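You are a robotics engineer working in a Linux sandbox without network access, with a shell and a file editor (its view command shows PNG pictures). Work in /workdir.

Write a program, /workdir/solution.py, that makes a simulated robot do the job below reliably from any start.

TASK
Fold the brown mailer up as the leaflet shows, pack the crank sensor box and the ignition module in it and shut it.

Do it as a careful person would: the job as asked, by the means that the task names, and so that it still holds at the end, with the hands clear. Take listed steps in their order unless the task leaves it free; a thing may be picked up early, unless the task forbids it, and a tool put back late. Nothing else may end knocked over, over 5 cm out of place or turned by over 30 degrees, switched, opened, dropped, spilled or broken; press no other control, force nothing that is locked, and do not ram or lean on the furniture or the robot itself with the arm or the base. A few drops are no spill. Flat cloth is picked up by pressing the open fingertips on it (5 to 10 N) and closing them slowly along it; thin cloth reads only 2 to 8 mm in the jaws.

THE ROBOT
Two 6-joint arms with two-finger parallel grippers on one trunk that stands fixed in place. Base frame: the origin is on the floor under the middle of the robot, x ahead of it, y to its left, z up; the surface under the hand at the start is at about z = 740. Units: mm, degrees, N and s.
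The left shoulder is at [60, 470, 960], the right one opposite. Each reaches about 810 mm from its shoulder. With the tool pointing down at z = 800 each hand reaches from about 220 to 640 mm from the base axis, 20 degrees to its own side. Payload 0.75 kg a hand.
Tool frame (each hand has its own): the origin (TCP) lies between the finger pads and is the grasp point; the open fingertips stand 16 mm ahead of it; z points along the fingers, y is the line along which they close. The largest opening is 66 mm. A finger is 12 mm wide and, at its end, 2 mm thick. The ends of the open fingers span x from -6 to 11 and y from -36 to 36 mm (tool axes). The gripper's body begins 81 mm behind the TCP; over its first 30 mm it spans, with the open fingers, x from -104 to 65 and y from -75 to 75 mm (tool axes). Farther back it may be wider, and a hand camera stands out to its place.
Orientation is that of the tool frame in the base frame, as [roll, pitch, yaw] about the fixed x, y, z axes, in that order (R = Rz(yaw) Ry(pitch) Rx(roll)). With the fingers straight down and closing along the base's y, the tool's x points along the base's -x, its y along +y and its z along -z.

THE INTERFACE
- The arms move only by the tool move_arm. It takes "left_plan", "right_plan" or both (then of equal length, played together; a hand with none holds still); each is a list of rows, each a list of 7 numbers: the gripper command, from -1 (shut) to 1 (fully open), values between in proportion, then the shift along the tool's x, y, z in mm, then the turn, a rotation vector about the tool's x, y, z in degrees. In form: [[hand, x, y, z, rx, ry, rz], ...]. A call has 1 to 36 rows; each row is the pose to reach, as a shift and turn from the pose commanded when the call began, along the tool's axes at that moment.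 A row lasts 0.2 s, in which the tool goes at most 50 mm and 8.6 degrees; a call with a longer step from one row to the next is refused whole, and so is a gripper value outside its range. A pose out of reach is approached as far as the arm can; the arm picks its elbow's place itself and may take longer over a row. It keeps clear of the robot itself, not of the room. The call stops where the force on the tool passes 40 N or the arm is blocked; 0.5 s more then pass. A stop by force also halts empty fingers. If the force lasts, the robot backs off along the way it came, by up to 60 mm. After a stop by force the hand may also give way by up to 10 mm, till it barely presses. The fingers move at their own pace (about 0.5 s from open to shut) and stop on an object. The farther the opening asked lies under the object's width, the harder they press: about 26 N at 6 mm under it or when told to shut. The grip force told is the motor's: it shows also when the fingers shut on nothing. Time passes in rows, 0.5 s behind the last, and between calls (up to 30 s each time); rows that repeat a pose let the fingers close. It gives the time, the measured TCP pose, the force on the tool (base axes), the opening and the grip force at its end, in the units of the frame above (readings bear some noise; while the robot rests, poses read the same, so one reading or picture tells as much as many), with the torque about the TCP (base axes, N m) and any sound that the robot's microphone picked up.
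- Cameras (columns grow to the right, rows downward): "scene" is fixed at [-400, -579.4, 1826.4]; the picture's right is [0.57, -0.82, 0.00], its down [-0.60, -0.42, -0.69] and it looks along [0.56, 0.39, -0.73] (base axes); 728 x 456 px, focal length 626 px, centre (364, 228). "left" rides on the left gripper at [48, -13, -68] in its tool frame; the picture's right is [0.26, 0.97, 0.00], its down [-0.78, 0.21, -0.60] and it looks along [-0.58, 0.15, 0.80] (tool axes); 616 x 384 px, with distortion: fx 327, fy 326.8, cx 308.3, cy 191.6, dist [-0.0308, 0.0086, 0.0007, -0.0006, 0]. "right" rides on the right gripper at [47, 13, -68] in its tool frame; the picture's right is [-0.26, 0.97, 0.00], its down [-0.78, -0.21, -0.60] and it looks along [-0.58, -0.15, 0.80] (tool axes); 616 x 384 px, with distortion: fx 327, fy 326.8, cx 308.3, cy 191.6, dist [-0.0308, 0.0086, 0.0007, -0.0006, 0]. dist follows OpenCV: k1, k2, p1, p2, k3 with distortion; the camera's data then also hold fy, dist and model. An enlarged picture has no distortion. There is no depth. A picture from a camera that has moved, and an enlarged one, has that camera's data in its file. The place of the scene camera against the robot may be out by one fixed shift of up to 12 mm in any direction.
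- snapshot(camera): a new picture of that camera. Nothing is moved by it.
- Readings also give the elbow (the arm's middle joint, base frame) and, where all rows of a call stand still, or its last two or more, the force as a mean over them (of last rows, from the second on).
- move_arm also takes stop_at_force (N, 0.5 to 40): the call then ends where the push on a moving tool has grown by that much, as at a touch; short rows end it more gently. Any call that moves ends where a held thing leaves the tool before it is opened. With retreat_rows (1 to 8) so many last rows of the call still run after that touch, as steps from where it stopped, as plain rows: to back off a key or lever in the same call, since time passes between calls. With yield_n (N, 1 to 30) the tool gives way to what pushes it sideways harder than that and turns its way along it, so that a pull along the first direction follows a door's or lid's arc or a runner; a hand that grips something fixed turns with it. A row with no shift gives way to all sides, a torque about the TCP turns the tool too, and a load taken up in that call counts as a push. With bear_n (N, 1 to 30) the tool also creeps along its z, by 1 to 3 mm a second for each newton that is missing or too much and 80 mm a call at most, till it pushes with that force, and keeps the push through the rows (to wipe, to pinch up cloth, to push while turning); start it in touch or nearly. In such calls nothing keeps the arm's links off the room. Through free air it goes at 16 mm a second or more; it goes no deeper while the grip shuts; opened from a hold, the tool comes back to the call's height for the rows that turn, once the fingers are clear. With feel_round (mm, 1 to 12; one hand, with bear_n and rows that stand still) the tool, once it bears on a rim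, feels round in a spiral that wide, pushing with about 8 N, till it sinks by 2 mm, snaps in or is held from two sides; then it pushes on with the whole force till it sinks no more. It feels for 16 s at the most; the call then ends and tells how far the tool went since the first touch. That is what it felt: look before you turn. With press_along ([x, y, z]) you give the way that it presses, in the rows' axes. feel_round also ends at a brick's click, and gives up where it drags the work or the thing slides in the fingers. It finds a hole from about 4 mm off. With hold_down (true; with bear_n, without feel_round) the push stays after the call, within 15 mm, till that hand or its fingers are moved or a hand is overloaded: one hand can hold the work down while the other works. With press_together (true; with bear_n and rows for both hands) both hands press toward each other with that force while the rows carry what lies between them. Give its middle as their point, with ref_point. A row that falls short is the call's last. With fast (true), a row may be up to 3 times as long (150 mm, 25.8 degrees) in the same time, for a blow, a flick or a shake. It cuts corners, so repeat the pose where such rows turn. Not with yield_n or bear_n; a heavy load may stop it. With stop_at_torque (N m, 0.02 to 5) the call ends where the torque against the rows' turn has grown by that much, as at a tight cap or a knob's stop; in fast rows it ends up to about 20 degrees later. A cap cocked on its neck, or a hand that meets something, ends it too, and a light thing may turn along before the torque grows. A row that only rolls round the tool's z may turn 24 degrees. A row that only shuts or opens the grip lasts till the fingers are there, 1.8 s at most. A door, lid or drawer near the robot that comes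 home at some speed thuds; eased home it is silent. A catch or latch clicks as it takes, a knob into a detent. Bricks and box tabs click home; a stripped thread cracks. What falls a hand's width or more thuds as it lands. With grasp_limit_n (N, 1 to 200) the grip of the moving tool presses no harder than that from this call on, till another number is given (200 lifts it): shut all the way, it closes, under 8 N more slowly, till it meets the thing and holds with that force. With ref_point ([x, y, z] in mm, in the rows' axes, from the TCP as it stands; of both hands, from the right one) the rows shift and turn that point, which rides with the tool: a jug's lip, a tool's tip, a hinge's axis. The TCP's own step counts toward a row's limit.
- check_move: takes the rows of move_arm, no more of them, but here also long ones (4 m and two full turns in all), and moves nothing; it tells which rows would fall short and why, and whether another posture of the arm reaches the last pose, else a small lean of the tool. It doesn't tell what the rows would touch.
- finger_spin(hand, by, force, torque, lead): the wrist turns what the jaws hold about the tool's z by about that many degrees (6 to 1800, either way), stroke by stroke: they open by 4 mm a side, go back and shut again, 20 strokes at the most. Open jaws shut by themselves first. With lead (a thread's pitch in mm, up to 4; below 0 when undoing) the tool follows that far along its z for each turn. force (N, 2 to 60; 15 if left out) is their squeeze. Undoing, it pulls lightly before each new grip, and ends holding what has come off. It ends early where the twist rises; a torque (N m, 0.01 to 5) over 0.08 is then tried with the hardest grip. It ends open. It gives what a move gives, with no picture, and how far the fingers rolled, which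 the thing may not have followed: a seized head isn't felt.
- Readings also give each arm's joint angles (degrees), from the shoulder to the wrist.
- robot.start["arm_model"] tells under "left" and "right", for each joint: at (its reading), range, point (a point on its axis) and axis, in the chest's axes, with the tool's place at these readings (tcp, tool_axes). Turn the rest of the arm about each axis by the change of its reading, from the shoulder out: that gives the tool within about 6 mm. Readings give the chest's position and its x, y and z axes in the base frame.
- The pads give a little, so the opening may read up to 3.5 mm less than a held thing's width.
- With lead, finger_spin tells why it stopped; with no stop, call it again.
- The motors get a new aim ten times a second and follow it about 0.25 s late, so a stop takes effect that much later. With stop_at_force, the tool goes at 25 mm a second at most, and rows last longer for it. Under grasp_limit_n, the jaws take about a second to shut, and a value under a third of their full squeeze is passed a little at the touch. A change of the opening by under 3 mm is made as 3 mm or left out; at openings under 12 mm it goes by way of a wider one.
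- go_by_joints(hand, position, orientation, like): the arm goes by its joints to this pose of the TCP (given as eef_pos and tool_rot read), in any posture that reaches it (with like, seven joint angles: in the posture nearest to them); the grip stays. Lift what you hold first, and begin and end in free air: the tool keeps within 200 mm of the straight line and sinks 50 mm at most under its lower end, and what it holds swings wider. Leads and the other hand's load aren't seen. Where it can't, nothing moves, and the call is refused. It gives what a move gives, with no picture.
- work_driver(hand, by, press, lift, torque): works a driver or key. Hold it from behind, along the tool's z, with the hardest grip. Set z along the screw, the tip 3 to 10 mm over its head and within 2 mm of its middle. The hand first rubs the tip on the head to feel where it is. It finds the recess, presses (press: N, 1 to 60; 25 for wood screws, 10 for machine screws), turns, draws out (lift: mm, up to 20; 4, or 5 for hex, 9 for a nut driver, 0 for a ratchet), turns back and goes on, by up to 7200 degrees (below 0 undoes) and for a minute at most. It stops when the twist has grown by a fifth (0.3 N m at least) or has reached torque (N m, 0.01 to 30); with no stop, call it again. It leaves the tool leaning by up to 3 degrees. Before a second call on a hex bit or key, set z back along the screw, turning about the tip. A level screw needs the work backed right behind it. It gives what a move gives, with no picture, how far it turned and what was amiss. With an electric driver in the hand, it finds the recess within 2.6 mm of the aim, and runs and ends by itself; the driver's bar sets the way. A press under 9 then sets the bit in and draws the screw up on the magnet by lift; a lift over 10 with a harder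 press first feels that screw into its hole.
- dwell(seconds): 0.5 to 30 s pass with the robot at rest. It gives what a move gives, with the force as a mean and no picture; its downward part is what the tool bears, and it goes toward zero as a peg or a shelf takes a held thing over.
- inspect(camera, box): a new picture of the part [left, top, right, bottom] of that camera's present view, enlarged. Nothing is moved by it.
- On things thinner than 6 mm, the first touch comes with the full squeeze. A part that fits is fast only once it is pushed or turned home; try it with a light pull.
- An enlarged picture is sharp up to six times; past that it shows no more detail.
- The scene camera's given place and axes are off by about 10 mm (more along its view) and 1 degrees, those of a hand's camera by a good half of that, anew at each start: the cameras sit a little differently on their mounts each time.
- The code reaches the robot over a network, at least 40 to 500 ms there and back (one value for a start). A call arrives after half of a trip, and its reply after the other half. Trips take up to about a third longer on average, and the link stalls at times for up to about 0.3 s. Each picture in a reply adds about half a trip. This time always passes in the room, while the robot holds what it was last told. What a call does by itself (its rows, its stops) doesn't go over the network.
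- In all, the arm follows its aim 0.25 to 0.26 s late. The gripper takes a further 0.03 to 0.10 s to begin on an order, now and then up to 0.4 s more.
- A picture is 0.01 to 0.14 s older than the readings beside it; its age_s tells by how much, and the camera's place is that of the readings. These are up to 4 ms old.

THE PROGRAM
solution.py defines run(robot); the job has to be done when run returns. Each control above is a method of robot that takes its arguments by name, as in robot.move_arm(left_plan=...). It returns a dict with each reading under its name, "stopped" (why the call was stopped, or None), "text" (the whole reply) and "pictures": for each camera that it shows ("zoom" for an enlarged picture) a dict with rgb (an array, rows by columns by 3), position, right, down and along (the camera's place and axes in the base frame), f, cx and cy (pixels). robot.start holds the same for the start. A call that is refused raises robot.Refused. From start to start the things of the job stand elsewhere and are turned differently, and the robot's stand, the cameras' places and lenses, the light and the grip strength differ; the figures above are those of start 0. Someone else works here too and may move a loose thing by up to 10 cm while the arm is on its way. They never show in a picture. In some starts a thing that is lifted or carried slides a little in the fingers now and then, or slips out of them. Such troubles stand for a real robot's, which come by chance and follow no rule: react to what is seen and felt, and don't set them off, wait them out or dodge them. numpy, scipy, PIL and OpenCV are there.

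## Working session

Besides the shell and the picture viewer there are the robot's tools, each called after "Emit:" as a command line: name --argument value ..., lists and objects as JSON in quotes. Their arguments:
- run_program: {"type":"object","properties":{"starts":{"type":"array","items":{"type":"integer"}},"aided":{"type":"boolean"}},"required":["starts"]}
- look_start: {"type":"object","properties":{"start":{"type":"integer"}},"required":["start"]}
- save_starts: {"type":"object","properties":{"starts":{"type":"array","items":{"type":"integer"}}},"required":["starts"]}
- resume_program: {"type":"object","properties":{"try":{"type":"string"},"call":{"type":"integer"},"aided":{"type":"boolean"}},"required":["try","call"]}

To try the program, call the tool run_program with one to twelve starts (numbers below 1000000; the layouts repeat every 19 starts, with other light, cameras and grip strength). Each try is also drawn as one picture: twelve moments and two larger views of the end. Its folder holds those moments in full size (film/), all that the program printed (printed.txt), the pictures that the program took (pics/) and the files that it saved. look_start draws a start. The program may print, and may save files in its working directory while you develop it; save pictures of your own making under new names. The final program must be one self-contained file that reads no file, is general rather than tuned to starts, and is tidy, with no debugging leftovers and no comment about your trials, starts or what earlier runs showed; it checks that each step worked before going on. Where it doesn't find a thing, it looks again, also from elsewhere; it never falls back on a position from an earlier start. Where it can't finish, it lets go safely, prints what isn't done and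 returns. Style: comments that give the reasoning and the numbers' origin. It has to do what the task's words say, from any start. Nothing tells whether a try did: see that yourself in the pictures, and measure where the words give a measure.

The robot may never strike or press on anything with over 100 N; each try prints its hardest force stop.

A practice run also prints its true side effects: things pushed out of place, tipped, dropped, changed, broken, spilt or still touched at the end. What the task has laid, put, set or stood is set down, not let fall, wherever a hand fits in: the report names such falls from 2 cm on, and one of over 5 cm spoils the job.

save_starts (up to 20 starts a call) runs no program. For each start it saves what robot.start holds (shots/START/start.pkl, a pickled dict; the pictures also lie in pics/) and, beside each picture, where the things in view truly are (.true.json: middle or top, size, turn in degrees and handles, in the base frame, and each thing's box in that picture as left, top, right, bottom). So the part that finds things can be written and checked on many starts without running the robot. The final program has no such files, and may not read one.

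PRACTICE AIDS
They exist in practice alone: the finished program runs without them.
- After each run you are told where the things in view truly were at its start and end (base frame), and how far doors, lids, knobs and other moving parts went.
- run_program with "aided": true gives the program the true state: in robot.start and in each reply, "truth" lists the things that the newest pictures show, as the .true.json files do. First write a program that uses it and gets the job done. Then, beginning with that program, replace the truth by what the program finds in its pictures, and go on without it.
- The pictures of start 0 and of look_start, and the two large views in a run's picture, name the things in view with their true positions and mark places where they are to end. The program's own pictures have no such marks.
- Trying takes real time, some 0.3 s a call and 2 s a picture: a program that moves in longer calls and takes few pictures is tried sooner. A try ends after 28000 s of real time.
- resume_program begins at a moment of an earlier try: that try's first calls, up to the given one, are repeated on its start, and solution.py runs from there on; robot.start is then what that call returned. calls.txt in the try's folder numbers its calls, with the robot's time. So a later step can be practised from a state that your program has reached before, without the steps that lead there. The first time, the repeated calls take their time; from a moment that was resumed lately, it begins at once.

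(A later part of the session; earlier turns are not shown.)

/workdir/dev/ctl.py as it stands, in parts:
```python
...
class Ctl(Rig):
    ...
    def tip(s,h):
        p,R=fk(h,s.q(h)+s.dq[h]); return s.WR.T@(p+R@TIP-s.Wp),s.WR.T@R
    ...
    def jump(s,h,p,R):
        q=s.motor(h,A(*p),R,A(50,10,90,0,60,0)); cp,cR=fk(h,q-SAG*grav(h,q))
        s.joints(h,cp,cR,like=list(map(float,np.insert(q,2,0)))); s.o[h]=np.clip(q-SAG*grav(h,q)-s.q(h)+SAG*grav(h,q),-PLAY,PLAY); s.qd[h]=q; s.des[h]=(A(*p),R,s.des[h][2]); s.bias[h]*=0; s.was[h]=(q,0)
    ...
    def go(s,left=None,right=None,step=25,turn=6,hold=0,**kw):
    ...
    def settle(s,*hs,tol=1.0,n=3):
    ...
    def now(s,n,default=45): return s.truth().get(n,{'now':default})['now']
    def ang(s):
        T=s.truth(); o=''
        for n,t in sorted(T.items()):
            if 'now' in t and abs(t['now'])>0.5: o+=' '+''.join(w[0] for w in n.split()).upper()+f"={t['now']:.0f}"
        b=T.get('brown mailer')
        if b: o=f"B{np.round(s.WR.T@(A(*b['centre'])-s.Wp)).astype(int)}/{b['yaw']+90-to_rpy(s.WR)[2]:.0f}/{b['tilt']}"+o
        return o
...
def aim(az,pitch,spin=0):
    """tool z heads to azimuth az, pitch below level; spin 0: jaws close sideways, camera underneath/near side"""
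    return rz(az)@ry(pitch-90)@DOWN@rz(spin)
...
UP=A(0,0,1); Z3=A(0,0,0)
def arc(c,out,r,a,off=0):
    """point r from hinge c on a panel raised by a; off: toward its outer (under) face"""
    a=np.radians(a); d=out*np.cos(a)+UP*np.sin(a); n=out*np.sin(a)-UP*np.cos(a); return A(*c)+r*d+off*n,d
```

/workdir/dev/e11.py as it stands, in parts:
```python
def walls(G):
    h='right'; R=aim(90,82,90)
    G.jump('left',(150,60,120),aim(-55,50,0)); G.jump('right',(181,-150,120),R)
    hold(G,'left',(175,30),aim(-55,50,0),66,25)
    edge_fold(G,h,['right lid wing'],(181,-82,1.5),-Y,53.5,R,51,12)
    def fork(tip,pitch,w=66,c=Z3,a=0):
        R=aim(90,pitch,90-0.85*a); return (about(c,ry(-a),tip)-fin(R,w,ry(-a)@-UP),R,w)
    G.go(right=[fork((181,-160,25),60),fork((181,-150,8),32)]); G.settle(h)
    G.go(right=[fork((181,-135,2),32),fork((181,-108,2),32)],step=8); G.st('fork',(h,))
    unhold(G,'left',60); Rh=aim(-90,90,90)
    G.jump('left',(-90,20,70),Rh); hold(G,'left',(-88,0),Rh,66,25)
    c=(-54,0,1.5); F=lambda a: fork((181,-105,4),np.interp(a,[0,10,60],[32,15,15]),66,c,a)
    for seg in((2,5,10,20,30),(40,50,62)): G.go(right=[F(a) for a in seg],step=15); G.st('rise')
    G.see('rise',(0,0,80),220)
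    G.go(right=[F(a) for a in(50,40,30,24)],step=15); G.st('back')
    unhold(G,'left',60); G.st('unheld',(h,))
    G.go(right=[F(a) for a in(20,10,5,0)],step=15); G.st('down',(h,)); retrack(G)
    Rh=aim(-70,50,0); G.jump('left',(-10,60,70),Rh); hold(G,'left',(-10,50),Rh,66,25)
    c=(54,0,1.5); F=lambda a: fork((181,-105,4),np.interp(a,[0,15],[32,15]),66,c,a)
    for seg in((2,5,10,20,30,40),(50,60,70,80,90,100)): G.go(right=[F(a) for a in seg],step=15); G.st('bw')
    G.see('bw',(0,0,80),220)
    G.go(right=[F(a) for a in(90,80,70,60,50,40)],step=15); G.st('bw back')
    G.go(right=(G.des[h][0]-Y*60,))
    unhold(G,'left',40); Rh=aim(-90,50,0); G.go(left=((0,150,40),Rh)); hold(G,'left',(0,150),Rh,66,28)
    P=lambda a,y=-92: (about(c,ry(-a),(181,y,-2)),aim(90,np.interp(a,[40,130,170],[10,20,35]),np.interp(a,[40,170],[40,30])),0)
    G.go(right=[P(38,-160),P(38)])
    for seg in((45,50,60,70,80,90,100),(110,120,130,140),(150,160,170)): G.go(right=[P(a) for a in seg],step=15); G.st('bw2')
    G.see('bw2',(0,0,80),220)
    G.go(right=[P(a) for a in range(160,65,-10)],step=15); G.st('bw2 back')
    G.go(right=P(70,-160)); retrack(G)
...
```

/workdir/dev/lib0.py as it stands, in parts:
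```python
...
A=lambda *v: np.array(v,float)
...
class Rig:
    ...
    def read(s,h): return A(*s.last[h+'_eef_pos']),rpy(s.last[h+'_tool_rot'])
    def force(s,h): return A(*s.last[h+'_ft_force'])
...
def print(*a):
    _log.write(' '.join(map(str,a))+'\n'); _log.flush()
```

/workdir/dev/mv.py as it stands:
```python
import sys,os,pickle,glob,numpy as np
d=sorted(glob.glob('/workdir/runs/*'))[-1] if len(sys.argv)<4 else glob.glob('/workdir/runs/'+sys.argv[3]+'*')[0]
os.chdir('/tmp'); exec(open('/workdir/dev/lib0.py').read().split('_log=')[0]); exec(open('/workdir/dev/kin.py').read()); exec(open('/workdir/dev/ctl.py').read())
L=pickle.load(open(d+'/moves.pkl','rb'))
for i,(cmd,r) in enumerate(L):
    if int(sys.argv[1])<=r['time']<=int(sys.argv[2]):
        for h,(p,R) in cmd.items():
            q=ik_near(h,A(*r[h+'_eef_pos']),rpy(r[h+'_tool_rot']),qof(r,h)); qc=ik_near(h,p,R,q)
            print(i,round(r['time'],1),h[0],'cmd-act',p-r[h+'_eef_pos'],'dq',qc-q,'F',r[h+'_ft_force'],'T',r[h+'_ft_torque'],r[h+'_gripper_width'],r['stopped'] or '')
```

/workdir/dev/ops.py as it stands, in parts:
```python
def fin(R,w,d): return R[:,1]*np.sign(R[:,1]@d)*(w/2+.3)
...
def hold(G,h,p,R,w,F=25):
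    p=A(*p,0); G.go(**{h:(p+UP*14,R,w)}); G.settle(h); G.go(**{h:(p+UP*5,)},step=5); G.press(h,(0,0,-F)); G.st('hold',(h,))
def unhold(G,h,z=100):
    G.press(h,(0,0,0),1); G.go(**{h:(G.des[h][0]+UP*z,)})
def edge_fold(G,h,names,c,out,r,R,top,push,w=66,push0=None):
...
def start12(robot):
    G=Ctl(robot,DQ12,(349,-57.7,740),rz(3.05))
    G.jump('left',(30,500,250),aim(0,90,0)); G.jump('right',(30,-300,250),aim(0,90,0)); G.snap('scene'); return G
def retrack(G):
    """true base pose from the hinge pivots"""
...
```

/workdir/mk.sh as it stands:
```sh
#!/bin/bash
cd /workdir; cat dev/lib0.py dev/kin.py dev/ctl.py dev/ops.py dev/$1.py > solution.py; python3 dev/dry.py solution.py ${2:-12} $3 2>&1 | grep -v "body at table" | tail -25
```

Emit:
run_program --starts '[12]' --aided true

```text
start 12: the program ran to its end; ended at 103 s after 64 calls; force stops 0; side effects: pk box left side is still touched; pk box left roll is still touched; picture: runs/019_start12/film.png
truly, at the start (base frame, mm): brown mailer middle [349.0, -58.0, 741.0], turned -87.0 degrees; crank sensor box middle [336.0, -364.0, 749.0], turned 153.0 degrees; brown mailer inside top [353.0, -57.0, 743.0], turned -87.0 degrees; ignition module middle [399.0, 300.0, 748.0], turned -128.0 degrees; brown mailer left wall top middle [340.0, 102.0, 742.0], turned to -0.0 degrees (shut 90.0, open 0.0); brown mailer left outer wall middle [342.0, 67.0, 742.0], turned to -0.0 degrees (shut 90.0, open 0.0); brown mailer left inner wall middle [338.0, 136.0, 742.0], turned to -0.0 degrees (shut 90.0, open 0.0); brown mailer left front ear middle [259.0, 51.0, 742.0], turned to -0.0 degrees (shut 90.0, open 0.0); brown mailer left back ear middle [427.0, 60.0, 741.0], turned to 0.0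 degrees (shut 90.0, open 0.0); brown mailer front wall middle [264.0, -62.0, 741.0], turned to 0.0 degrees (shut 90.0, open 0.0); brown mailer back wall middle [434.0, -53.0, 741.0], turned to -0.0 degrees (shut 90.0, open 0.0); brown mailer left lid wing middle [513.0, 57.0, 741.0], turned to 0.0 degrees (shut 90.0, open 0.0); brown mailer right inner wall middle [359.0, -252.0, 741.0], turned to -0.0 degrees (shut 90.0, open 0.0); brown mailer right wall top middle [358.0, -217.0, 741.0], turned to -0.0 degrees (shut 90.0, open 0.0); brown mailer right outer wall middle [356.0, -183.0, 741.0], turned to -0.0 degrees (shut 90.0, open 0.0); brown mailer right front ear middle [271.0, -176.0, 741.0], turned to -0.0 degrees (shut 90.0, open 0.0)
truly, at the end (base frame, mm): brown mailer middle [350.0, -58.0, 742.0], turned -86.0 degrees; crank sensor box middle [336.0, -364.0, 749.0], turned 153.0 degrees; brown mailer inside top [354.0, -58.0, 743.0], turned -86.0 degrees; ignition module middle [399.0, 300.0, 748.0], turned -128.0 degrees; brown mailer left wall top middle [340.0, 102.0, 741.0], turned to 0.6 degrees (shut 90.0, open 0.0); brown mailer left outer wall middle [342.0, 67.0, 741.0], turned to -0.1 degrees (shut 90.0, open 0.0); brown mailer left inner wall middle [338.0, 136.0, 742.0], turned to 0.0 degrees (shut 90.0, open 0.0); brown mailer left front ear middle [259.0, 50.0, 742.0], turned to 0.0 degrees (shut 90.0, open 0.0); brown mailer left back ear middle [427.0, 61.0, 742.0], turned to 0.0 degrees (shut 90.0, open 0.0); brown mailer right back ear middle [441.0, -166.0, 742.0], turned to 0.0 degrees (shut 90.0, open 0.0); brown mailer right lid wing middle [526.0, -153.0, 742.0], turned to 0.0 degrees (shut 90.0, open 0.0); brown mailer right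 inner wall middle [362.0, -252.0, 742.0], turned to -0.0 degrees (shut 90.0, open 0.0); brown mailer right wall top middle [360.0, -218.0, 742.0], turned to -0.0 degrees (shut 90.0, open 0.0); brown mailer right outer wall middle [358.0, -183.0, 742.0], turned to 0.0 degrees (shut 90.0, open 0.0); brown mailer left lid wing middle [513.0, 57.0, 742.0], turned to 0.1 degrees (shut 90.0, open 0.0); brown mailer front wall middle [265.0, -63.0, 742.0], turned to 0.0 degrees (shut 90.0, open 0.0)
truly, parts that move: brown mailer left wall top turns from 90 (shut) to 0 (open) degrees: -0 at the start, -0 to 0.6 on the way, 0.6 at the end; brown mailer left outer wall turns from 90 (shut) to 0 (open) degrees: -0 at the start, -0.1 to -0 on the way, -0.1 at the end; brown mailer left inner wall turns from 90 (shut) to 0 (open) degrees: -0 at the start, -0 to -0 on the way, 0 at the end; brown mailer left front ear turns from 90 (shut) to 0 (open) degrees: -0 at the start, -0 to -0 on the way, 0 at the end; brown mailer left back ear turns from 90 (shut) to 0 (open) degrees: 0 at the start, 0 to 0.1 on the way, 0 at the end; brown mailer front wall turns from 90 (shut) to 0 (open) degrees: 0 at the start, 0 to 0 on the way, 0 at the end; brown mailer back wall turns from 90 (shut) to 0 (open) degrees: -0 at the start, -0 to -0 on the way, -0 at the end; brown mailer left lid wing turns from 90 (shut) to 0 (open) degrees: 0 at the start, 0 to 0.1 on the way, 0.1 at the end
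```

```bash
cd /workdir; cd $(ls -d runs/* | tail -1); cat log.txt
```

```text
hold      t=14 | L [176.6  29.9   6.1] e=[ 1.6 -0.1  1.1] F=[ 3. -3. 24.] w=66 B[0 0 2]/-0/0
  edge   r=50.8 a=-1.0 RLW=0 x=-1.2 Fr=13.3 Fl=-6.3 B[0 0 2]
  a40.0  r=29.0 a=52.2 RLW=0 x=-17.9 Fr=-1.0 Fl=-1.3 B[0 0 2]
  free   r=66.2 a=35.4 RLW=0 x=-0.6 Fr=-2.5 Fl=5.4 B[0 0 2]
fork      t=39 | R [ 190.  -113.2   31.1] e=[  9.  -22.9   0.9] F=[-10. -10.   7.] w=66 B[0 0 2]/-0/0
   extra {'left hand out of reach, approached as far as the arm can': "row 2 (row 2: the arm would meet the robot's body; short by 11.0 mm and 1.0 degrees)"}
hold      t=49 | L [-88.5   0.2   2.5] e=[-0.5  0.2 -2.5] F=[ 1. -4. 20.] w=66 B[1 0 2]/1/0
rise      t=52 | L [-88.5   0.2   2.5] e=[-0.5  0.2 -2.5] F=[ 2. -4. 21.] w=66 | R [134.9 -96.9 148.5] e=[ 0.9  0.3 -1.7] F=[ 4. -1. -2.] w=66 B[1 0 2]/1/0
rise      t=55 | L [-88.5   0.2   2.5] e=[-0.5  0.2 -2.5] F=[ 0. -4. 20.] w=66 | R [ 28.7 -99.4 229.9] e=[1.  0.4 0.3] F=[ 3. -0. -1.] w=66 B[1 0 2]/1/0
back      t=58 | L [-88.5   0.2   2.5] e=[-0.5  0.2 -2.5] F=[ 0. -4. 19.] w=66 | R [146.8 -96.8 130.8] e=[-1.3  0.1  1.3] F=[-4. -1.  1.] w=66 B[1 0 2]/1/0
unheld    t=60 | R [147.1 -96.7 130.7] e=[-1.   0.2  1.2] F=[-4. -1.  2.] w=66 B[1 0 2]/1/0
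down      t=63 | R [181.9 -87.   34.8] e=[0.9 0.3 2.5] F=[-4. -1.  2.] w=66 B[1 0 2]/1/0
  retrack [1. 0. 0.] 0.6
hold      t=70 | L [-9.4 49.8  6. ] e=[ 0.6 -0.2  1. ] F=[-1. -2. 26.] w=66 B[0 0 1]/0/0
bw        t=73 | L [-9.4 49.9  6. ] e=[ 0.6 -0.1  1. ] F=[-1. -1. 26.] w=66 | R [131.5 -98.2 108.7] e=[ 0.4 -0.3 -3. ] F=[ 4.  1. -2.] w=66 B[0 0 1]/0/0
bw        t=76 | L [-9.4 49.9  6. ] e=[ 0.6 -0.1  1. ] F=[-1. -0. 26.] w=66 | R [  -2.8 -103.7  128. ] e=[ 0.9  0.6 -1. ] F=[ 2.  1. -3.] w=66 B[0 0 1]/0/0
bw back   t=79 | L [-9.3 49.9  6. ] e=[ 0.7 -0.1  1. ] F=[-3. -0. 27.] w=66 | R [130.1 -96.8 113.3] e=[-0.9  1.1  1.6] F=[-3. -0.  2.] w=66 B[0 0 1]/0/0
hold      t=87 | L [  1.1 150.1   6.1] e=[1.1 0.1 1.1] F=[ 2. -6. 25.] w=66 B[0 0 2]/0/0
bw2       t=92 | L [  1.1 150.1   6. ] e=[1.1 0.1 1. ] F=[ 2. -3. 27.] w=66 | R [ 35.5 -92.3 126.6] e=[ 0.1 -0.3 -0.6] F=[ 3.  1. -2.] w=0 B[0 0 2]/0/0 LWT=1
bw2       t=94 | L [  1.1 150.1   6. ] e=[1.1 0.1 1. ] F=[ 3. -3. 28.] w=66 | R [-41.5 -91.9  85.6] e=[-0.4  0.1 -0.2] F=[ 3.  0. -3.] w=0 B[0 0 2]/0/0 LWT=1
bw2       t=96 | L [  1.1 150.1   6. ] e=[1.1 0.1 1. ] F=[ 3. -3. 28.] w=66 | R [-72.6 -91.1  26.6] e=[-2.1  0.9 -0.4] F=[ 1. -0.  1.] w=0 B[0 0 2]/0/0 LWT=1
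bw2 back  t=101 | L [  1.1 150.1   6. ] e=[1.1 0.1 1. ] F=[ 2. -3. 28.] w=66 | R [100.6 -93.  120.8] e=[-0.2 -1.   1.2] F=[-3. -1.  2.] w=0 B[0 0 2]/0/0 LWT=1
  retrack [-0.  -0.3  0. ] -0.0
```

View /workdir/runs/019_start12/film.png

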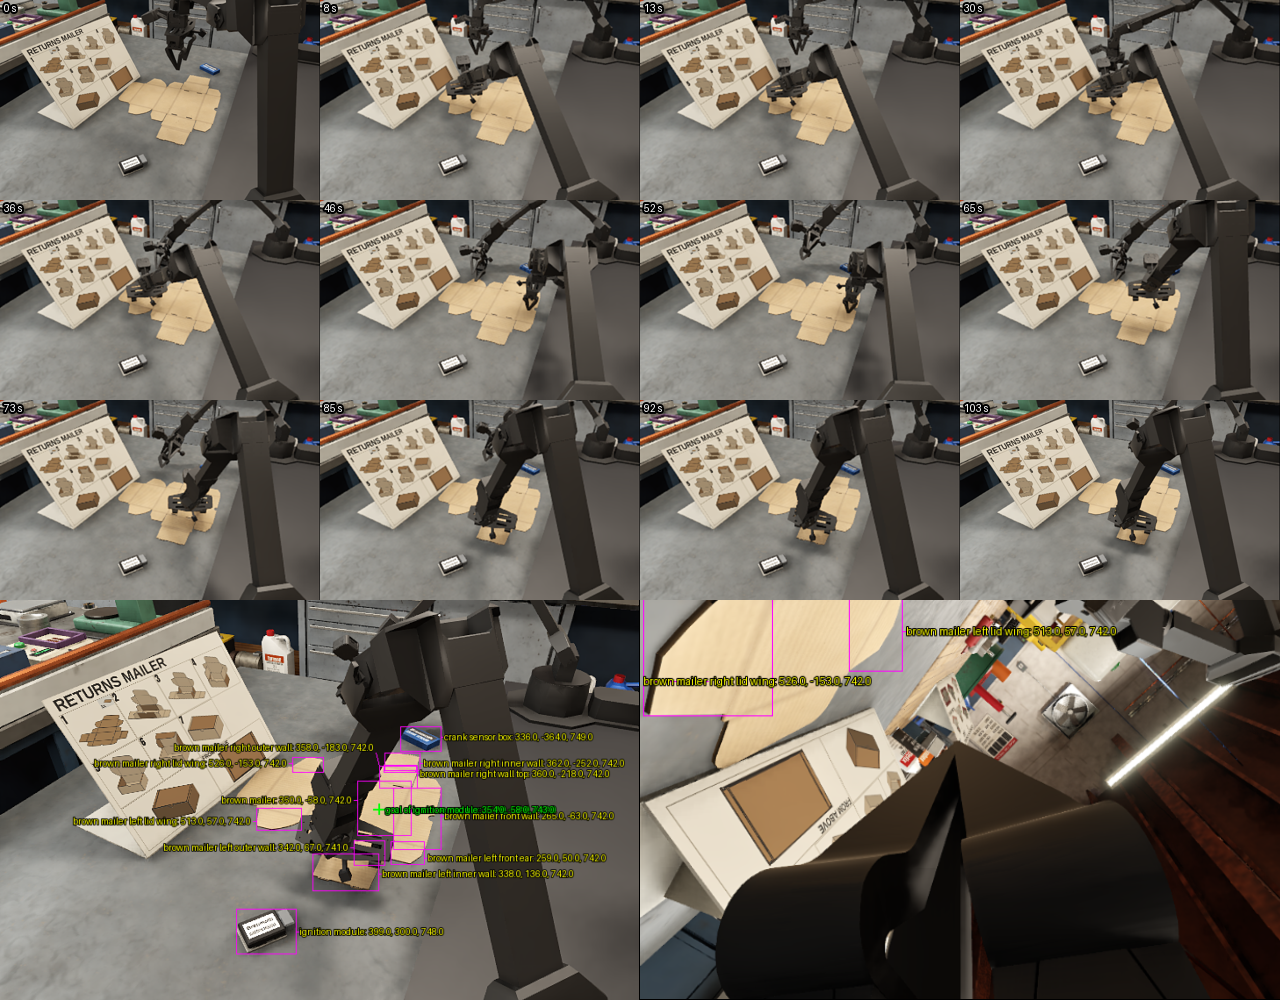

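```bash
cd /workdir; python3 dev/mv.py 14 36; cat runs/016_start12/log.txt | head -12; python3 dev/mv.py 14 30 016
```

```text
6 14.9 r cmd-act [ 5.6  6.1 10.5] dq [ 0.2 -0.6 -0.9  0.3 -0.5  0.4] F [-5.5, -2.8, 0.4] T [-0.04, 0.01, 0.06] 66.0 
7 15.7 r cmd-act [1.9 2.9 6.4] dq [ 0.2 -0.5 -0.4 -0.1  0.1 -0.4] F [0.7, 0.1, 0.0] T [-0.06, 0.04, -0.03] 66.0 
8 16.8 r cmd-act [ 8.1  0.1 10.6] dq [-0.3 -0.7 -0.6 -0.2 -0.3 -0.1] F [-4.5, -2.9, 0.9] T [0.0, 0.01, -0.07] 66.0 
9 17.8 r cmd-act [ 8.2  0.6 20.6] dq [-0.3 -1.9 -0.3 -0.1  0.1 -0.1] F [6.1, 2.3, -0.4] T [0.01, 0.04, -0.05] 66.0 
10 18.9 r cmd-act [11.6  3.6 26.2] dq [-0.3 -2.  -1.2  0.1  0.3 -0. ] F [0.7, 0.5, -2.7] T [0.02, 0.06, -0.04] 66.0 
11 20.6 r cmd-act [-0.4  3.   4.3] dq [ 0.3 -0.4 -0.  -0.2  0.1  0.3] F [0.2, 0.1, 3.9] T [-0.08, 0.01, 0.05] 66.0 
12 22.2 r cmd-act [-11.3  37.7  16.5] dq [ 3.2 -1.  -1.1  2.1 -0.8  0.4] F [-5.6, -13.7, 1.8] T [-0.19, -0.08, 0.07] 66.0 
13 29.9 r cmd-act [10.   3.3 23.1] dq [-0.3 -1.6 -1.4  0.1  0.4  0.1] F [-1.3, -0.7, -1.7] T [0.01, -0.01, 0.04] 66.0 
14 31.1 r cmd-act [ 6.7  1.9 23.6] dq [-0.1 -2.1 -0.6 -0.1  0.4 -0.2] F [5.3, 2.5, -1.2] T [0.05, 0.01, -0.05] 66.0 
15 33.5 r cmd-act [ 2.5 -0.9  6.5] dq [-0.3 -0.4 -0.1  0.5  0.6 -0.4] F [1.7, 0.0, 0.5] T [-0.03, 0.05, -0.05] 66.0 
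16 34.6 r cmd-act [ 4.8 -1.2  7.4] dq [-0.3 -0.6 -0.2  0.4 -0.  -0.3] F [-2.4, -0.7, 1.6] T [-0.02, 0.0, -0.06] 66.0 
17 35.6 r cmd-act [11.2  0.1 21.8] dq [-0.3 -1.8 -1.   0.2  0.1 -0.2] F [0.4, 0.5, -1.0] T [-0.02, 0.02, 0.03] 66.0 
hold      t=11 | L [55.7 75.2  5.5] e=[0.7 0.2 0.5] F=[ 2. -2. 24.] w=66 | R [  78.9 -151.6  152.5] e=[-1.1 -1.6  2.5] F=[-3. -1.  0.] w=66 B[0 0 2]/-0/0
  edge   r=47.9 a=-1.8 ang=-0.0 x=-0.8 Fr=13.0 Fl=-1.1 B[0
  a12.0  r=48.0 a=4.2 ang=5.4 x=-0.5 Fr=9.7 Fl=1.6 B[0
  a30    r=47.9 a=20.4 ang=21.0 x=-0.3 Fr=7.9 Fl=1.2 B[0
  a51    r=48.0 a=38.4 ang=38.6 x=-0.8 Fr=5.4 Fl=-2.3 B[0
  slack  r=46.9 a=43.1 ang=14.8 x=0.4 Fr=-2.1 Fl=0.1 B[0
  free   r=61.0 a=48.0 ang=14.8 x=0.0 Fr=-3.2 Fl=3.7 B[0
right back ear to 70 got 64.2 rest 30.3 B[0 1 2]/-0/0 RBE=30
right back ear to 90 got 83.2 rest 41.5 B[0 1 2]/-0/0 RBE=42
right back ear to 110 got 104.1 rest 53.1 B[0 1 2]/-0/0 RBE=53
right back ear to 130 got 125.3 rest 64.9 B[0 1 2]/-0/0 RBE=65
right back ear to 150 got 146.2 rest 81.4 B[0 1 2]/-0/0 RBE=81
6 14.9 r cmd-act [5.2 6.1 7.5] dq [ 0.2 -0.5 -0.8  0.1 -0.3 -0.2] F [-3.6, -2.0, 0.7] T [-0.01, -0.05, -0.02] 66.0 
7 16.0 r cmd-act [5.3 6.4 7.9] dq [ 0.2 -0.5 -0.7  0.2 -0.4 -0.2] F [-2.8, -2.5, 0.1] T [-0.05, 0.05, 0.0] 66.0 
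8 17.6 r cmd-act [-0.3  3.   2.2] dq [ 0.4 -0.2 -0.1 -0.1 -0.2 -0.1] F [0.2, -0.9, 5.1] T [-0.17, 0.07, -0.03] 66.0 
9 19.2 r cmd-act [-5.1 30.2 16.2] dq [ 2.7 -1.1 -1.2  1.8 -0.9  0.2] F [-0.4, -13.2, 4.2] T [-0.42, 0.11, 0.11] 66.0 
10 22.5 r cmd-act [-4.2 31.8 26.8] dq [ 2.9 -2.3 -1.5  1.2 -0.   0.5] F [2.1, -9.9, -3.1] T [-0.16, -0.01, 0.07] 66.0 
11 24.9 r cmd-act [-4.5 27.5 23.3] dq [ 2.7 -2.1 -1.1  0.7 -0.3  0.6] F [1.7, -8.5, -0.3] T [-0.16, 0.0, 0.06] 66.0 
12 27.0 r cmd-act [-1.5 22.1 20.2] dq [ 2.  -1.7 -1.1  0.6 -0.5  0.7] F [-2.0, -6.4, 0.8] T [-0.16, -0.04, 0.04] 66.0 
13 27.8 r cmd-act [ 5.6 10.6 21.4] dq [ 0.6 -1.9 -0.9 -0.  -0.   0.2] F [0.0, 1.3, -1.7] T [-0.01, 0.03, 0.01] 66.0 
14 29.0 r cmd-act [ 4.7  1.7 17.4] dq [-0.1 -2.1  0.1 -0.2 -0.1 -0.1] F [3.6, 2.7, -2.1] T [0.03, 0.0, -0.06] 66.0 
```

```bash
cd /workdir; cat > dev/e12.py <<'E'
def diag(G,h,name,c,out,r,R,push,down,angles,w=66,rate=1):
    low=fin(R,w,out); c=A(*c)-low; along=np.cross(UP,out); o=''
    def st():
        p=G.tip(h)[0]-c; F=G.WR.T@G.force(h); return f" [r{np.hypot(p@out,p[2]):.1f} z{p[2]+1.5:.1f} c{G.now(name)*np.pi/180*r:.1f} x{p@along:.1f} F{F@out:.0f},{F[2]:.0f}]",p@out
    G.go(**{h:(c+out*(r+9)+UP*20,R,w,Z3)}); G.go(**{h:(c+out*(r+9)+UP*8,)}); G.settle(h)
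    G.go(**{h:[(c+out*(r+7)+UP*-1,),(None,None,None,-3*UP)]},step=3); o+=st()[0]
    G.go(**{h:[(c+out*(r-1)+UP*-1,),(None,None,None,-out*push-down*UP)]},step=2); o+=st()[0]; a0=0
    for a1 in angles:
        W=[]
        for a in np.arange(a0+rate,a1+.01,rate):
            p,d=arc(c,out,r-1.5,a,1); W.append((p,None,None,-d*push))
        G.go(**{h:W}); a0=a1; t,rr=st(); o+=t
        if rr<r-9 or G.now(name)>9: break
    G.go(**{h:(p+d*15,None,None,Z3)},step=8); print(name,'pitch',round(np.degrees(np.arcsin(-R[2,2]))),'push',push,'down',down,o,'rest',G.now(name),G.ang().split()[0])
def run(robot):
    G=start12(robot); h='right'; R=aim(90,82,90)
    G.jump('left',(150,60,120),aim(-55,50,0)); G.jump('right',(181,-150,120),R)
    hold(G,'left',(175,30),aim(-55,50,0),66,25)
    for pitch,push,down in((82,12,4),(82,8,4),(65,12,4),(50,12,4),(50,12,20),(65,12,20)):
        diag(G,h,'right lid wing',(181,-82,1.5),-Y,53.5,aim(90,pitch,90),push,down,(3,6,9,12,15,18))
    unhold(G,'left',40); G.go(right=((100,-200,60),)); G.go(left=((0,-30,40),)); hold(G,'left',(0,-40),aim(-60,50,0),66,25)
    for pitch,push,down in((82,6,4),(60,9,4)):
        diag(G,h,'right outer wall',(0,-93.3,1.5),-Y,130,aim(90,pitch,90),push,down,(1.5,3,4.5,6,9,12),rate=.5)
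E
./mk.sh e12
```

```text
dry ok 64 calls 93 s
```

Emit:
run_program --starts '[12]' --aided true

```text
start 12: the program ran to its end; ended at 156 s after 125 calls; force stops 0; side effects: pk box is still touched; picture: runs/020_start12/film.png
truly, at the start (base frame, mm): brown mailer middle [349.0, -58.0, 741.0], turned -87.0 degrees; crank sensor box middle [336.0, -364.0, 749.0], turned 153.0 degrees; brown mailer inside top [353.0, -57.0, 743.0], turned -87.0 degrees; ignition module middle [399.0, 300.0, 748.0], turned -128.0 degrees; brown mailer left wall top middle [340.0, 102.0, 742.0], turned to -0.0 degrees (shut 90.0, open 0.0); brown mailer left outer wall middle [342.0, 67.0, 742.0], turned to -0.0 degrees (shut 90.0, open 0.0); brown mailer left inner wall middle [338.0, 136.0, 742.0], turned to -0.0 degrees (shut 90.0, open 0.0); brown mailer left front ear middle [259.0, 51.0, 742.0], turned to -0.0 degrees (shut 90.0, open 0.0); brown mailer left back ear middle [427.0, 60.0, 741.0], turned to 0.0 degrees (shut 90.0, open 0.0); brown mailer front wall middle [264.0, -62.0, 741.0], turned to 0.0 degrees (shut 90.0, open 0.0); brown mailer back wall middle [434.0, -53.0, 741.0], turned to -0.0 degrees (shut 90.0, open 0.0); brown mailer left lid wing middle [513.0, 57.0, 741.0], turned to 0.0 degrees (shut 90.0, open 0.0); brown mailer right inner wall middle [359.0, -252.0, 741.0], turned to -0.0 degrees (shut 90.0, open 0.0); brown mailer right wall top middle [358.0, -217.0, 741.0], turned to -0.0 degrees (shut 90.0, open 0.0); brown mailer right outer wall middle [356.0, -183.0, 741.0], turned to -0.0 degrees (shut 90.0, open 0.0); brown mailer right front ear middle [271.0, -176.0, 741.0], turned to -0.0 degrees (shut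 90.0, open 0.0)
truly, at the end (base frame, mm): brown mailer middle [348.0, -54.0, 741.0], turned -87.0 degrees; crank sensor box middle [336.0, -364.0, 749.0], turned 153.0 degrees; brown mailer inside top [352.0, -54.0, 743.0], turned -87.0 degrees; ignition module middle [399.0, 300.0, 748.0], turned -128.0 degrees; brown mailer right inner wall middle [358.0, -248.0, 742.0], turned to 0.0 degrees (shut 90.0, open 0.0); brown mailer right wall top middle [356.0, -214.0, 742.0], turned to -0.1 degrees (shut 90.0, open 0.0); brown mailer front wall middle [263.0, -59.0, 742.0], turned to 0.0 degrees (shut 90.0, open 0.0); brown mailer right outer wall middle [355.0, -179.0, 742.0], turned to 0.1 degrees (shut 90.0, open 0.0); brown mailer back wall middle [434.0, -50.0, 742.0], turned to 0.0 degrees (shut 90.0, open 0.0); brown mailer right front ear middle [270.0, -172.0, 742.0], turned to 0.0 degrees (shut 90.0, open 0.0); brown mailer right back ear middle [438.0, -164.0, 742.0], turned to 0.0 degrees (shut 90.0, open 0.0); brown mailer left outer wall middle [342.0, 70.0, 742.0], turned to 0.1 degrees (shut 90.0, open 0.0); brown mailer left front ear middle [258.0, 55.0, 742.0], turned to 0.0 degrees (shut 90.0, open 0.0); brown mailer left back ear middle [426.0, 64.0, 742.0], turned to 0.1 degrees (shut 90.0, open 0.0); brown mailer lid middle [518.0, -46.0, 742.0], turned to -0.0 degrees (shut 90.0, open 0.0); brown mailer right lid wing middle [523.0, -151.0, 742.0], turned to 1.0 degrees (shut 90.0, open 0.0)
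truly, parts that move: brown mailer left wall top turns from 90 (shut) to 0 (open) degrees: -0 at the start, -0 to -0 on the way, -0 at the end; brown mailer left outer wall turns from 90 (shut) to 0 (open) degrees: -0 at the start, -0 to 0.1 on the way, 0.1 at the end; brown mailer left inner wall turns from 90 (shut) to 0 (open) degrees: -0 at the start, -0 to -0 on the way, -0 at the end; brown mailer left front ear turns from 90 (shut) to 0 (open) degrees: -0 at the start, -0 to -0 on the way, 0 at the end; brown mailer left back ear turns from 90 (shut) to 0 (open) degrees: 0 at the start, 0 to 0.1 on the way, 0.1 at the end; brown mailer front wall turns from 90 (shut) to 0 (open) degrees: 0 at the start, 0 to 0 on the way, 0 at the end; brown mailer back wall turns from 90 (shut) to 0 (open) degrees: -0 at the start, -0 to -0 on the way, 0 at the end; brown mailer left lid wing turns from 90 (shut) to 0 (open) degrees: 0 at the start, 0 to 0.1 on the way, 0.1 at the end
```

```bash
cd /workdir; cd $(ls -d runs/* | tail -1); cat log.txt
```

```text
hold      t=12 | L [175.   28.6   6. ] e=[-0.  -1.4  1. ] F=[ 4. -6. 19.] w=66 B[0 0 2]/-0/0
right lid wing pitch 82 push 12 down 4  [r60.9 z-0.4 c0.0 x-0.9 F0,6] [r50.8 z0.3 c0.2 x-1.5 F13,1] [r50.6 z1.6 c1.6 x-1.3 F11,-1] [r50.7 z1.6 c1.6 x-1.3 F9,-2] [r50.7 z1.7 c1.7 x-1.3 F9,-2] [r50.7 z3.9 c3.8 x-1.4 F9,-1] [r50.6 z5.4 c5.2 x-1.3 F9,-2] [r50.7 z6.6 c6.3 x-1.3 F8,-2] rest 0.0 B[0
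right lid wing pitch 82 push 8 down 4  [r62.4 z-0.2 c0.0 x-1.5 F3,6] [r50.9 z-0.0 c0.0 x-1.7 F8,5] [r50.6 z1.7 c1.8 x-1.6 F8,-2] [r50.7 z1.7 c1.8 x-1.6 F4,-2] [r50.7 z2.8 c3.2 x-1.7 F5,-2] [r50.9 z5.2 c5.2 x-1.6 F2,-3] [r51.0 z7.3 c7.2 x-2.0 F4,-2] [r50.8 z8.3 c8.1 x-2.5 F4,-2] rest 0.1 B[0
right lid wing pitch 65 push 12 down 4  [r60.4 z0.0 c0.1 x-1.3 F1,6] [r50.6 z0.2 c0.0 x-0.7 F13,5] [r50.5 z0.3 c0.3 x-0.7 F9,-2] [r50.5 z0.3 c0.3 x-0.7 F9,-1] [r50.5 z2.1 c1.9 x-0.9 F8,-3] [r50.5 z5.1 c4.8 x-0.7 F8,-2] [r50.4 z6.7 c6.3 x-0.9 F7,-2] [r50.4 z7.4 c7.2 x-1.0 F7,-2] rest 0.0 B[0
right lid wing pitch 50 push 12 down 4  [r62.2 z0.2 c0.0 x0.3 F1,6] [r50.1 z0.4 c0.0 x-1.5 F9,4] [r50.1 z1.5 c1.1 x-0.8 F8,-3] [r50.1 z2.8 c2.2 x-0.7 F7,-2] [r50.1 z4.2 c2.4 x-3.9 F9,-1] [r50.2 z5.2 c3.1 x-3.6 F7,-3] [r49.7 z7.7 c5.9 x-3.7 F6,-2] [r49.9 z8.9 c7.1 x-3.9 F6,-3] rest 0.0 B[0
right lid wing pitch 50 push 12 down 20  [r61.7 z0.2 c0.0 x-0.7 F0,7] [r61.8 z-0.2 c0.0 x-0.2 F12,24] [r49.7 z2.2 c0.7 x-2.3 F11,-1] [r49.4 z3.2 c0.7 x-3.1 F8,-2] [r49.5 z3.4 c0.9 x-3.0 F7,-2] [r49.5 z5.0 c2.3 x-2.8 F6,-2] [r49.5 z6.8 c4.2 x-2.9 F7,-2] [r49.5 z10.2 c7.8 x-3.1 F5,-2] rest 0.2 B[0
right lid wing pitch 65 push 12 down 20  [r61.4 z0.0 c0.2 x2.7 F1,7] [r61.3 z-0.1 c0.2 x3.2 F12,24] [r49.3 z1.4 c1.0 x-1.8 F11,-1] [r49.4 z2.1 c1.6 x-1.9 F10,-1] [r49.4 z2.5 c2.1 x-1.9 F9,-3] [r49.2 z4.5 c3.5 x-2.4 F8,-2] [r19.4 z10.3 c0.9 x-18.7 F-1,-2] rest 1.0 B[0
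hold      t=122 | L [ -1.  -40.7   5.8] e=[-1.  -0.7  0.8] F=[  4. -10.  19.] w=66 B[0 2 1]/-0/0 RLW=1
right outer wall pitch 82 push 6 down 4  [r137.1 z0.0 c0.0 x0.1 F1,6] [r127.1 z0.2 c0.0 x0.0 F5,4] [r127.1 z3.2 c2.9 x-0.1 F4,-3] [r127.1 z6.0 c4.5 x0.3 F4,-2] [r127.1 z9.2 c5.9 x-0.0 F5,-3] [r127.0 z12.7 c7.3 x0.1 F4,-3] [r126.8 z19.5 c10.7 x0.2 F3,-2] [r126.7 z26.5 c14.5 x0.1 F4,-3] rest 0.0 B[-1
right outer wall pitch 60 push 9 down 4  [r137.3 z0.4 c0.0 x0.0 F3,10] [r126.3 z0.9 c0.0 x-1.1 F7,5] [r126.1 z2.4 c1.6 x-1.1 F7,-4] [r126.4 z6.9 c4.5 x-1.1 F5,-2] [r126.2 z9.4 c5.0 x-1.0 F5,-3] [r126.3 z14.2 c5.2 x-0.9 F7,-2] [r126.1 z20.5 c8.6 x-0.9 F5,-2] [r125.6 z28.1 c10.7 x-0.8 F5,-2] rest 0.1 B[-1
```

```bash
cd /workdir; cat > dev/e13.py <<'E'
def lift(G,h,name,c,out,r,R,push,T,segs,w=66,rate=1):
    low=fin(R,w,out); c=A(*c)-low; along=np.cross(UP,out); o=''
    def st():
        p=G.tip(h)[0]-c; F=G.WR.T@G.force(h); return f" [r{np.hypot(p@out,p[2]):.0f} a{np.degrees(np.arctan2(p[2]+1.5,p@out)):.1f} c{G.now(name):.1f} x{p@along:.0f} F{F@out:.0f},{F[2]:.0f}]",np.hypot(p@out,p[2])
    G.go(**{h:(c+out*(r+9)+UP*20,R,w,Z3)}); G.go(**{h:(c+out*(r+9)+UP*8,)}); G.settle(h)
    G.go(**{h:[(c+out*(r+5)+UP*-1,),(None,None,None,-2*UP),(c+out*(r-2)+UP*-1,),(None,None,None,-out*min(push,10)-2*UP)]},step=3); o+=st()[0]; a0=0
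    for a1 in segs:
        W=[]
        for a in np.arange(a0+rate,a1+.01,rate):
            p,d=arc(c,out,r-2.5,a,1); W.append((p,None,None,-d*np.interp(a,[1,6],[min(push,10),push])+np.cross(along,d)*-T*min(1,a/10)))
        G.go(**{h:W}); a0=a1; t,rr=st(); o+=t
        if rr<r-9: break
    G.go(**{h:(p+d*15,None,None,Z3)},step=8); print(name,'push',push,o,'rest',G.now(name),G.ang().split()[0]); return G.now(name)>4
def run(robot):
    G=start12(robot); h='right'; R=aim(90,80,90)
    G.jump('left',(150,60,120),aim(-55,50,0)); G.jump('right',(181,-150,120),R)
    hold(G,'left',(175,30),aim(-55,50,0),66,28)
    for push in(10,13,16,19,22):
        if lift(G,h,'right lid wing',(181,-82,1.5),-Y,53.5,R,push,2.7,(10,20,35)): break
    G.go(right=((80,-160,50),)); unhold(G,'left',30); retrack(G); hold(G,'left',(85,30),aim(-60,50,0),66,28)
    for push in(5,7,9,11,13):
        if lift(G,h,'right back ear',(80,-89.8,1.5),-Y,49.2,R,push,1.8,(10,20,35)): break
    G.go(right=((0,-240,50),)); unhold(G,'left',30); retrack(G); hold(G,'left',(0,-30),aim(-60,50,0),66,28)
    for push in(3,5,7,9):
        if lift(G,h,'right outer wall',(0,-93.3,1.5),-Y,130,R,push,1.2,(15,30,45),rate=.75): break
    print(G.ang())
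E
./mk.sh e13
```

```text
dry ok 54 calls 110 s
```

Emit:
run_program --starts '[12]' --aided true

```text
start 12: the program ran to its end; ended at 147 s after 83 calls; force stops 0; side effects: pk box is still touched; picture: runs/021_start12/film.png
truly, at the start (base frame, mm): brown mailer middle [349.0, -58.0, 741.0], turned -87.0 degrees; crank sensor box middle [336.0, -364.0, 749.0], turned 153.0 degrees; brown mailer inside top [353.0, -57.0, 743.0], turned -87.0 degrees; ignition module middle [399.0, 300.0, 748.0], turned -128.0 degrees; brown mailer left wall top middle [340.0, 102.0, 742.0], turned to -0.0 degrees (shut 90.0, open 0.0); brown mailer left outer wall middle [342.0, 67.0, 742.0], turned to -0.0 degrees (shut 90.0, open 0.0); brown mailer left inner wall middle [338.0, 136.0, 742.0], turned to -0.0 degrees (shut 90.0, open 0.0); brown mailer left front ear middle [259.0, 51.0, 742.0], turned to -0.0 degrees (shut 90.0, open 0.0); brown mailer left back ear middle [427.0, 60.0, 741.0], turned to 0.0 degrees (shut 90.0, open 0.0); brown mailer front wall middle [264.0, -62.0, 741.0], turned to 0.0 degrees (shut 90.0, open 0.0); brown mailer back wall middle [434.0, -53.0, 741.0], turned to -0.0 degrees (shut 90.0, open 0.0); brown mailer left lid wing middle [513.0, 57.0, 741.0], turned to 0.0 degrees (shut 90.0, open 0.0); brown mailer right inner wall middle [359.0, -252.0, 741.0], turned to -0.0 degrees (shut 90.0, open 0.0); brown mailer right wall top middle [358.0, -217.0, 741.0], turned to -0.0 degrees (shut 90.0, open 0.0); brown mailer right outer wall middle [356.0, -183.0, 741.0], turned to -0.0 degrees (shut 90.0, open 0.0); brown mailer right front ear middle [271.0, -176.0, 741.0], turned to -0.0 degrees (shut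 90.0, open 0.0)
truly, at the end (base frame, mm): brown mailer middle [349.0, -57.0, 741.0], turned -87.0 degrees; crank sensor box middle [336.0, -364.0, 749.0], turned 153.0 degrees; brown mailer inside top [353.0, -57.0, 743.0], turned -87.0 degrees; ignition module middle [399.0, 300.0, 748.0], turned -128.0 degrees; brown mailer front wall middle [264.0, -62.0, 742.0], turned to 0.0 degrees (shut 90.0, open 0.0); brown mailer back wall middle [434.0, -52.0, 741.0], turned to 0.0 degrees (shut 90.0, open 0.0); brown mailer right outer wall middle [356.0, -182.0, 746.0], turned to 8.0 degrees (shut 90.0, open 0.0); brown mailer right inner wall middle [359.0, -249.0, 759.0], turned to -0.3 degrees (shut 90.0, open 0.0); brown mailer right wall top middle [358.0, -216.0, 751.0], turned to 5.1 degrees (shut 90.0, open 0.0); brown mailer right front ear middle [271.0, -175.0, 742.0], turned to 0.0 degrees (shut 90.0, open 0.0); brown mailer right back ear middle [439.0, -166.0, 744.0], turned to 6.9 degrees (shut 90.0, open 0.0); brown mailer left outer wall middle [342.0, 68.0, 742.0], turned to 0.0 degrees (shut 90.0, open 0.0); brown mailer left front ear middle [258.0, 52.0, 742.0], turned to 0.0 degrees (shut 90.0, open 0.0); brown mailer left back ear middle [426.0, 61.0, 742.0], turned to 0.1 degrees (shut 90.0, open 0.0); brown mailer lid middle [518.0, -48.0, 741.0], turned to -0.0 degrees (shut 90.0, open 0.0); brown mailer left wall top middle [340.0, 103.0, 742.0], turned to -0.0 degrees (shut 90.0, open 0.0)
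truly, parts that move: brown mailer left wall top turns from 90 (shut) to 0 (open) degrees: -0 at the start, -0 to -0 on the way, -0 at the end; brown mailer left outer wall turns from 90 (shut) to 0 (open) degrees: -0 at the start, -0 to -0 on the way, 0 at the end; brown mailer left inner wall turns from 90 (shut) to 0 (open) degrees: -0 at the start, -0 to -0 on the way, -0 at the end; brown mailer left front ear turns from 90 (shut) to 0 (open) degrees: -0 at the start, -0 to -0 on the way, 0 at the end; brown mailer left back ear turns from 90 (shut) to 0 (open) degrees: 0 at the start, 0 to 0.1 on the way, 0.1 at the end; brown mailer front wall turns from 90 (shut) to 0 (open) degrees: 0 at the start, 0 to 0 on the way, 0 at the end; brown mailer back wall turns from 90 (shut) to 0 (open) degrees: -0 at the start, -0 to -0 on the way, 0 at the end; brown mailer left lid wing turns from 90 (shut) to 0 (open) degrees: 0 at the start, 0 to 0.1 on the way, 0.1 at the end
```

```bash
cd /workdir; cd $(ls -d runs/* | tail -1); cat log.txt
```

```text
hold      t=13 | L [176.3  31.1   6.1] e=[1.3 1.1 1.1] F=[ 2. -3. 24.] w=66 B[0 0 2]/-0/0
right lid wing push 10  [r51 a1.9 c1.0 x-2 F13,0] [r51 a6.0 c4.9 x-2 F7,-2] [r23 a43.6 c0.0 x-19 F-1,-2] rest 0.0 B[0
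right lid wing push 13  [r51 a-0.3 c0.0 x-1 F9,0] [r51 a3.9 c3.7 x-0 F12,-2] [r51 a9.6 c9.1 x-0 F11,-2] [r51 a21.5 c20.3 x0 F9,1] rest 4.1 B[0
  retrack [ 0. -0.  0.] -0.0
hold      t=53 | L [85.4 30.3  6. ] e=[0.4 0.3 1. ] F=[ 5. -5. 22.] w=66 B[0 0 2]/-0/0 RLW=4
right back ear push 5  [r48 a0.7 c0.0 x1 F7,1] [r48 a6.3 c5.5 x1 F5,-2] [r48 a15.6 c14.5 x1 F5,-2] [r48 a27.0 c25.8 x1 F5,-1] rest 6.9 B[0
  retrack [0.  0.5 0. ] 0.1
hold      t=78 | L [  1.8 -32.    6. ] e=[ 1.8 -2.   1. ] F=[ 4. -9. 26.] w=66 B[ 0 -1  1]/-0/0 RBE=7
right outer wall push 3  [r130 a0.1 c0.0 x2 F7,1] [r129 a15.2 c7.7 x2 F4,-2] [r123 a31.6 c0.5 x1 F-0,-2] [r125 a46.5 c0.5 x0 F0,-2] rest 0.5 B[0
right outer wall push 5  [r130 a0.3 c0.5 x0 F7,1] [r128 a14.9 c5.1 x1 F5,-2] [r122 a31.8 c0.8 x-2 F-0,-2] [r123 a46.8 c0.8 x-3 F0,-3] rest 0.8 B[0
right outer wall push 7  [r129 a0.4 c1.0 x0 F10,2] [r127 a15.4 c3.9 x0 F6,-1] [r125 a30.9 c16.4 x-1 F2,-2] [r123 a45.9 c31.4 x-2 F2,-1] rest 8.0 B[0
B[0 0 1]/-0/0 RBE=7 ROW=8 RWT=5
```

```bash
cd /workdir; sed -n '1,14p' dev/e13.py >> dev/ops.py; python3 - <<'E'
s=open('/workdir/dev/e11.py').read()
s=s.replace("R=aim(90,82,90)","R=aim(90,80,90)").replace("aim(-55,50,0),66,25)","aim(-55,50,0),66,28)")
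s=s.replace("    edge_fold(G,h,['right lid wing'],(181,-82,1.5),-Y,53.5,R,51,12)","    if not lift(G,h,'right lid wing',(181,-82,1.5),-Y,53.5,R,18,4,(30,60),rate=1.5): return")
open('/workdir/dev/e11.py','w').write(s)
E
tail -16 dev/ops.py | head -3; ./mk.sh e11
```

```text
        p,R,w=G.des[h]; G.des[h]=(WR.T@(G.Wp+G.WR@p-Wp),WR.T@G.WR@R,w); G.F[h]=WR.T@G.WR@G.F[h]
    G.Wp,G.WR=Wp,WR
def lift(G,h,name,c,out,r,R,push,T,segs,w=66,rate=1):
Traceback (most recent call last):
  File "/workdir/dev/dry.py", line 2, in <module>
    src=open(sys.argv[1]).read(); g={}; exec(compile(src,sys.argv[1],'exec'),g); globals().update({k:v for k,v in g.items() if not k.startswith('__') and k!='print'})
                                             ~~~~~~~^^^^^^^^^^^^^^^^^^^^^^^^
  File "solution.py", line 270
    def walls(G):
    ^^^
IndentationError: expected an indented block after function definition on line 269
```

Emit:
run_program --starts '[12]' --aided true

```text
start 12: the program crashed; ended at 0 s after 0 calls; force stops 0; side effects: none; picture: runs/022_start12/film.png
truly, at the start (base frame, mm): brown mailer middle [349.0, -58.0, 741.0], turned -87.0 degrees; crank sensor box middle [336.0, -364.0, 749.0], turned 153.0 degrees; brown mailer inside top [353.0, -57.0, 743.0], turned -87.0 degrees; ignition module middle [399.0, 300.0, 748.0], turned -128.0 degrees; brown mailer left wall top middle [340.0, 102.0, 742.0], turned to -0.0 degrees (shut 90.0, open 0.0); brown mailer left outer wall middle [342.0, 67.0, 742.0], turned to -0.0 degrees (shut 90.0, open 0.0); brown mailer left inner wall middle [338.0, 136.0, 742.0], turned to -0.0 degrees (shut 90.0, open 0.0); brown mailer left front ear middle [259.0, 51.0, 742.0], turned to -0.0 degrees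 (shut 90.0, open 0.0); brown mailer left back ear middle [427.0, 60.0, 741.0], turned to 0.0 degrees (shut 90.0, open 0.0); brown mailer front wall middle [264.0, -62.0, 741.0], turned to 0.0 degrees (shut 90.0, open 0.0); brown mailer back wall middle [434.0, -53.0, 741.0], turned to -0.0 degrees (shut 90.0, open 0.0); brown mailer left lid wing middle [513.0, 57.0, 741.0], turned to 0.0 degrees (shut 90.0, open 0.0); brown mailer right inner wall middle [359.0, -252.0, 741.0], turned to -0.0 degrees (shut 90.0, open 0.0); brown mailer right wall top middle [358.0, -217.0, 741.0], turned to -0.0 degrees (shut 90.0, open 0.0); brown mailer right outer wall middle [356.0, -183.0, 741.0], turned to -0.0 degrees (shut 90.0, open 0.0); brown mailer right front ear middle [271.0, -176.0, 741.0], turned to -0.0 degrees (shut 90.0, open 0.0)
truly, at the end (base frame, mm): brown mailer middle [349.0, -58.0, 741.0], turned -87.0 degrees; crank sensor box middle [336.0, -364.0, 749.0], turned 153.0 degrees; brown mailer inside top [353.0, -57.0, 743.0], turned -87.0 degrees; ignition module middle [399.0, 300.0, 748.0], turned -128.0 degrees; brown mailer left wall top middle [340.0, 102.0, 742.0], turned to -0.0 degrees (shut 90.0, open 0.0); brown mailer left outer wall middle [342.0, 67.0, 742.0], turned to -0.0 degrees (shut 90.0, open 0.0); brown mailer left inner wall middle [338.0, 136.0, 742.0], turned to -0.0 degrees (shut 90.0, open 0.0); brown mailer left front ear middle [259.0, 51.0, 742.0], turned to -0.0 degrees (shut 90.0, open 0.0); brown mailer left back ear middle [427.0, 60.0, 741.0], turned to 0.0 degrees (shut 90.0, open 0.0); brown mailer front wall middle [264.0, -62.0, 741.0], turned to 0.0 degrees (shut 90.0, open 0.0); brown mailer back wall middle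 [434.0, -53.0, 741.0], turned to -0.0 degrees (shut 90.0, open 0.0); brown mailer left lid wing middle [513.0, 57.0, 741.0], turned to 0.0 degrees (shut 90.0, open 0.0); brown mailer right inner wall middle [359.0, -252.0, 741.0], turned to -0.0 degrees (shut 90.0, open 0.0); brown mailer right wall top middle [358.0, -217.0, 741.0], turned to -0.0 degrees (shut 90.0, open 0.0); brown mailer right outer wall middle [356.0, -183.0, 741.0], turned to -0.0 degrees (shut 90.0, open 0.0); brown mailer right front ear middle [271.0, -176.0, 741.0], turned to -0.0 degrees (shut 90.0, open 0.0)
truly, parts that move: brown mailer left wall top turns from 90 (shut) to 0 (open) degrees: -0 at the start, -0 to -0 on the way, -0 at the end; brown mailer left outer wall turns from 90 (shut) to 0 (open) degrees: -0 at the start, -0 to -0 on the way, -0 at the end; brown mailer left inner wall turns from 90 (shut) to 0 (open) degrees: -0 at the start, -0 to -0 on the way, -0 at the end; brown mailer left front ear turns from 90 (shut) to 0 (open) degrees: -0 at the start, -0 to -0 on the way, -0 at the end; brown mailer left back ear turns from 90 (shut) to 0 (open) degrees: 0 at the start, 0 to 0 on the way, 0 at the end; brown mailer front wall turns from 90 (shut) to 0 (open) degrees: 0 at the start, 0 to 0 on the way, 0 at the end; brown mailer back wall turns from 90 (shut) to 0 (open) degrees: -0 at the start, -0 to -0 on the way, -0 at the end; brown mailer left lid wing turns from 90 (shut) to 0 (open) degrees: 0 at the start, 0 to 0 on the way, 0 at the end
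Traceback (most recent call last):
  File "solution.py", line 270
    def walls(G):
    ^^^
IndentationError: expected an indented block after function definition on line 269
```

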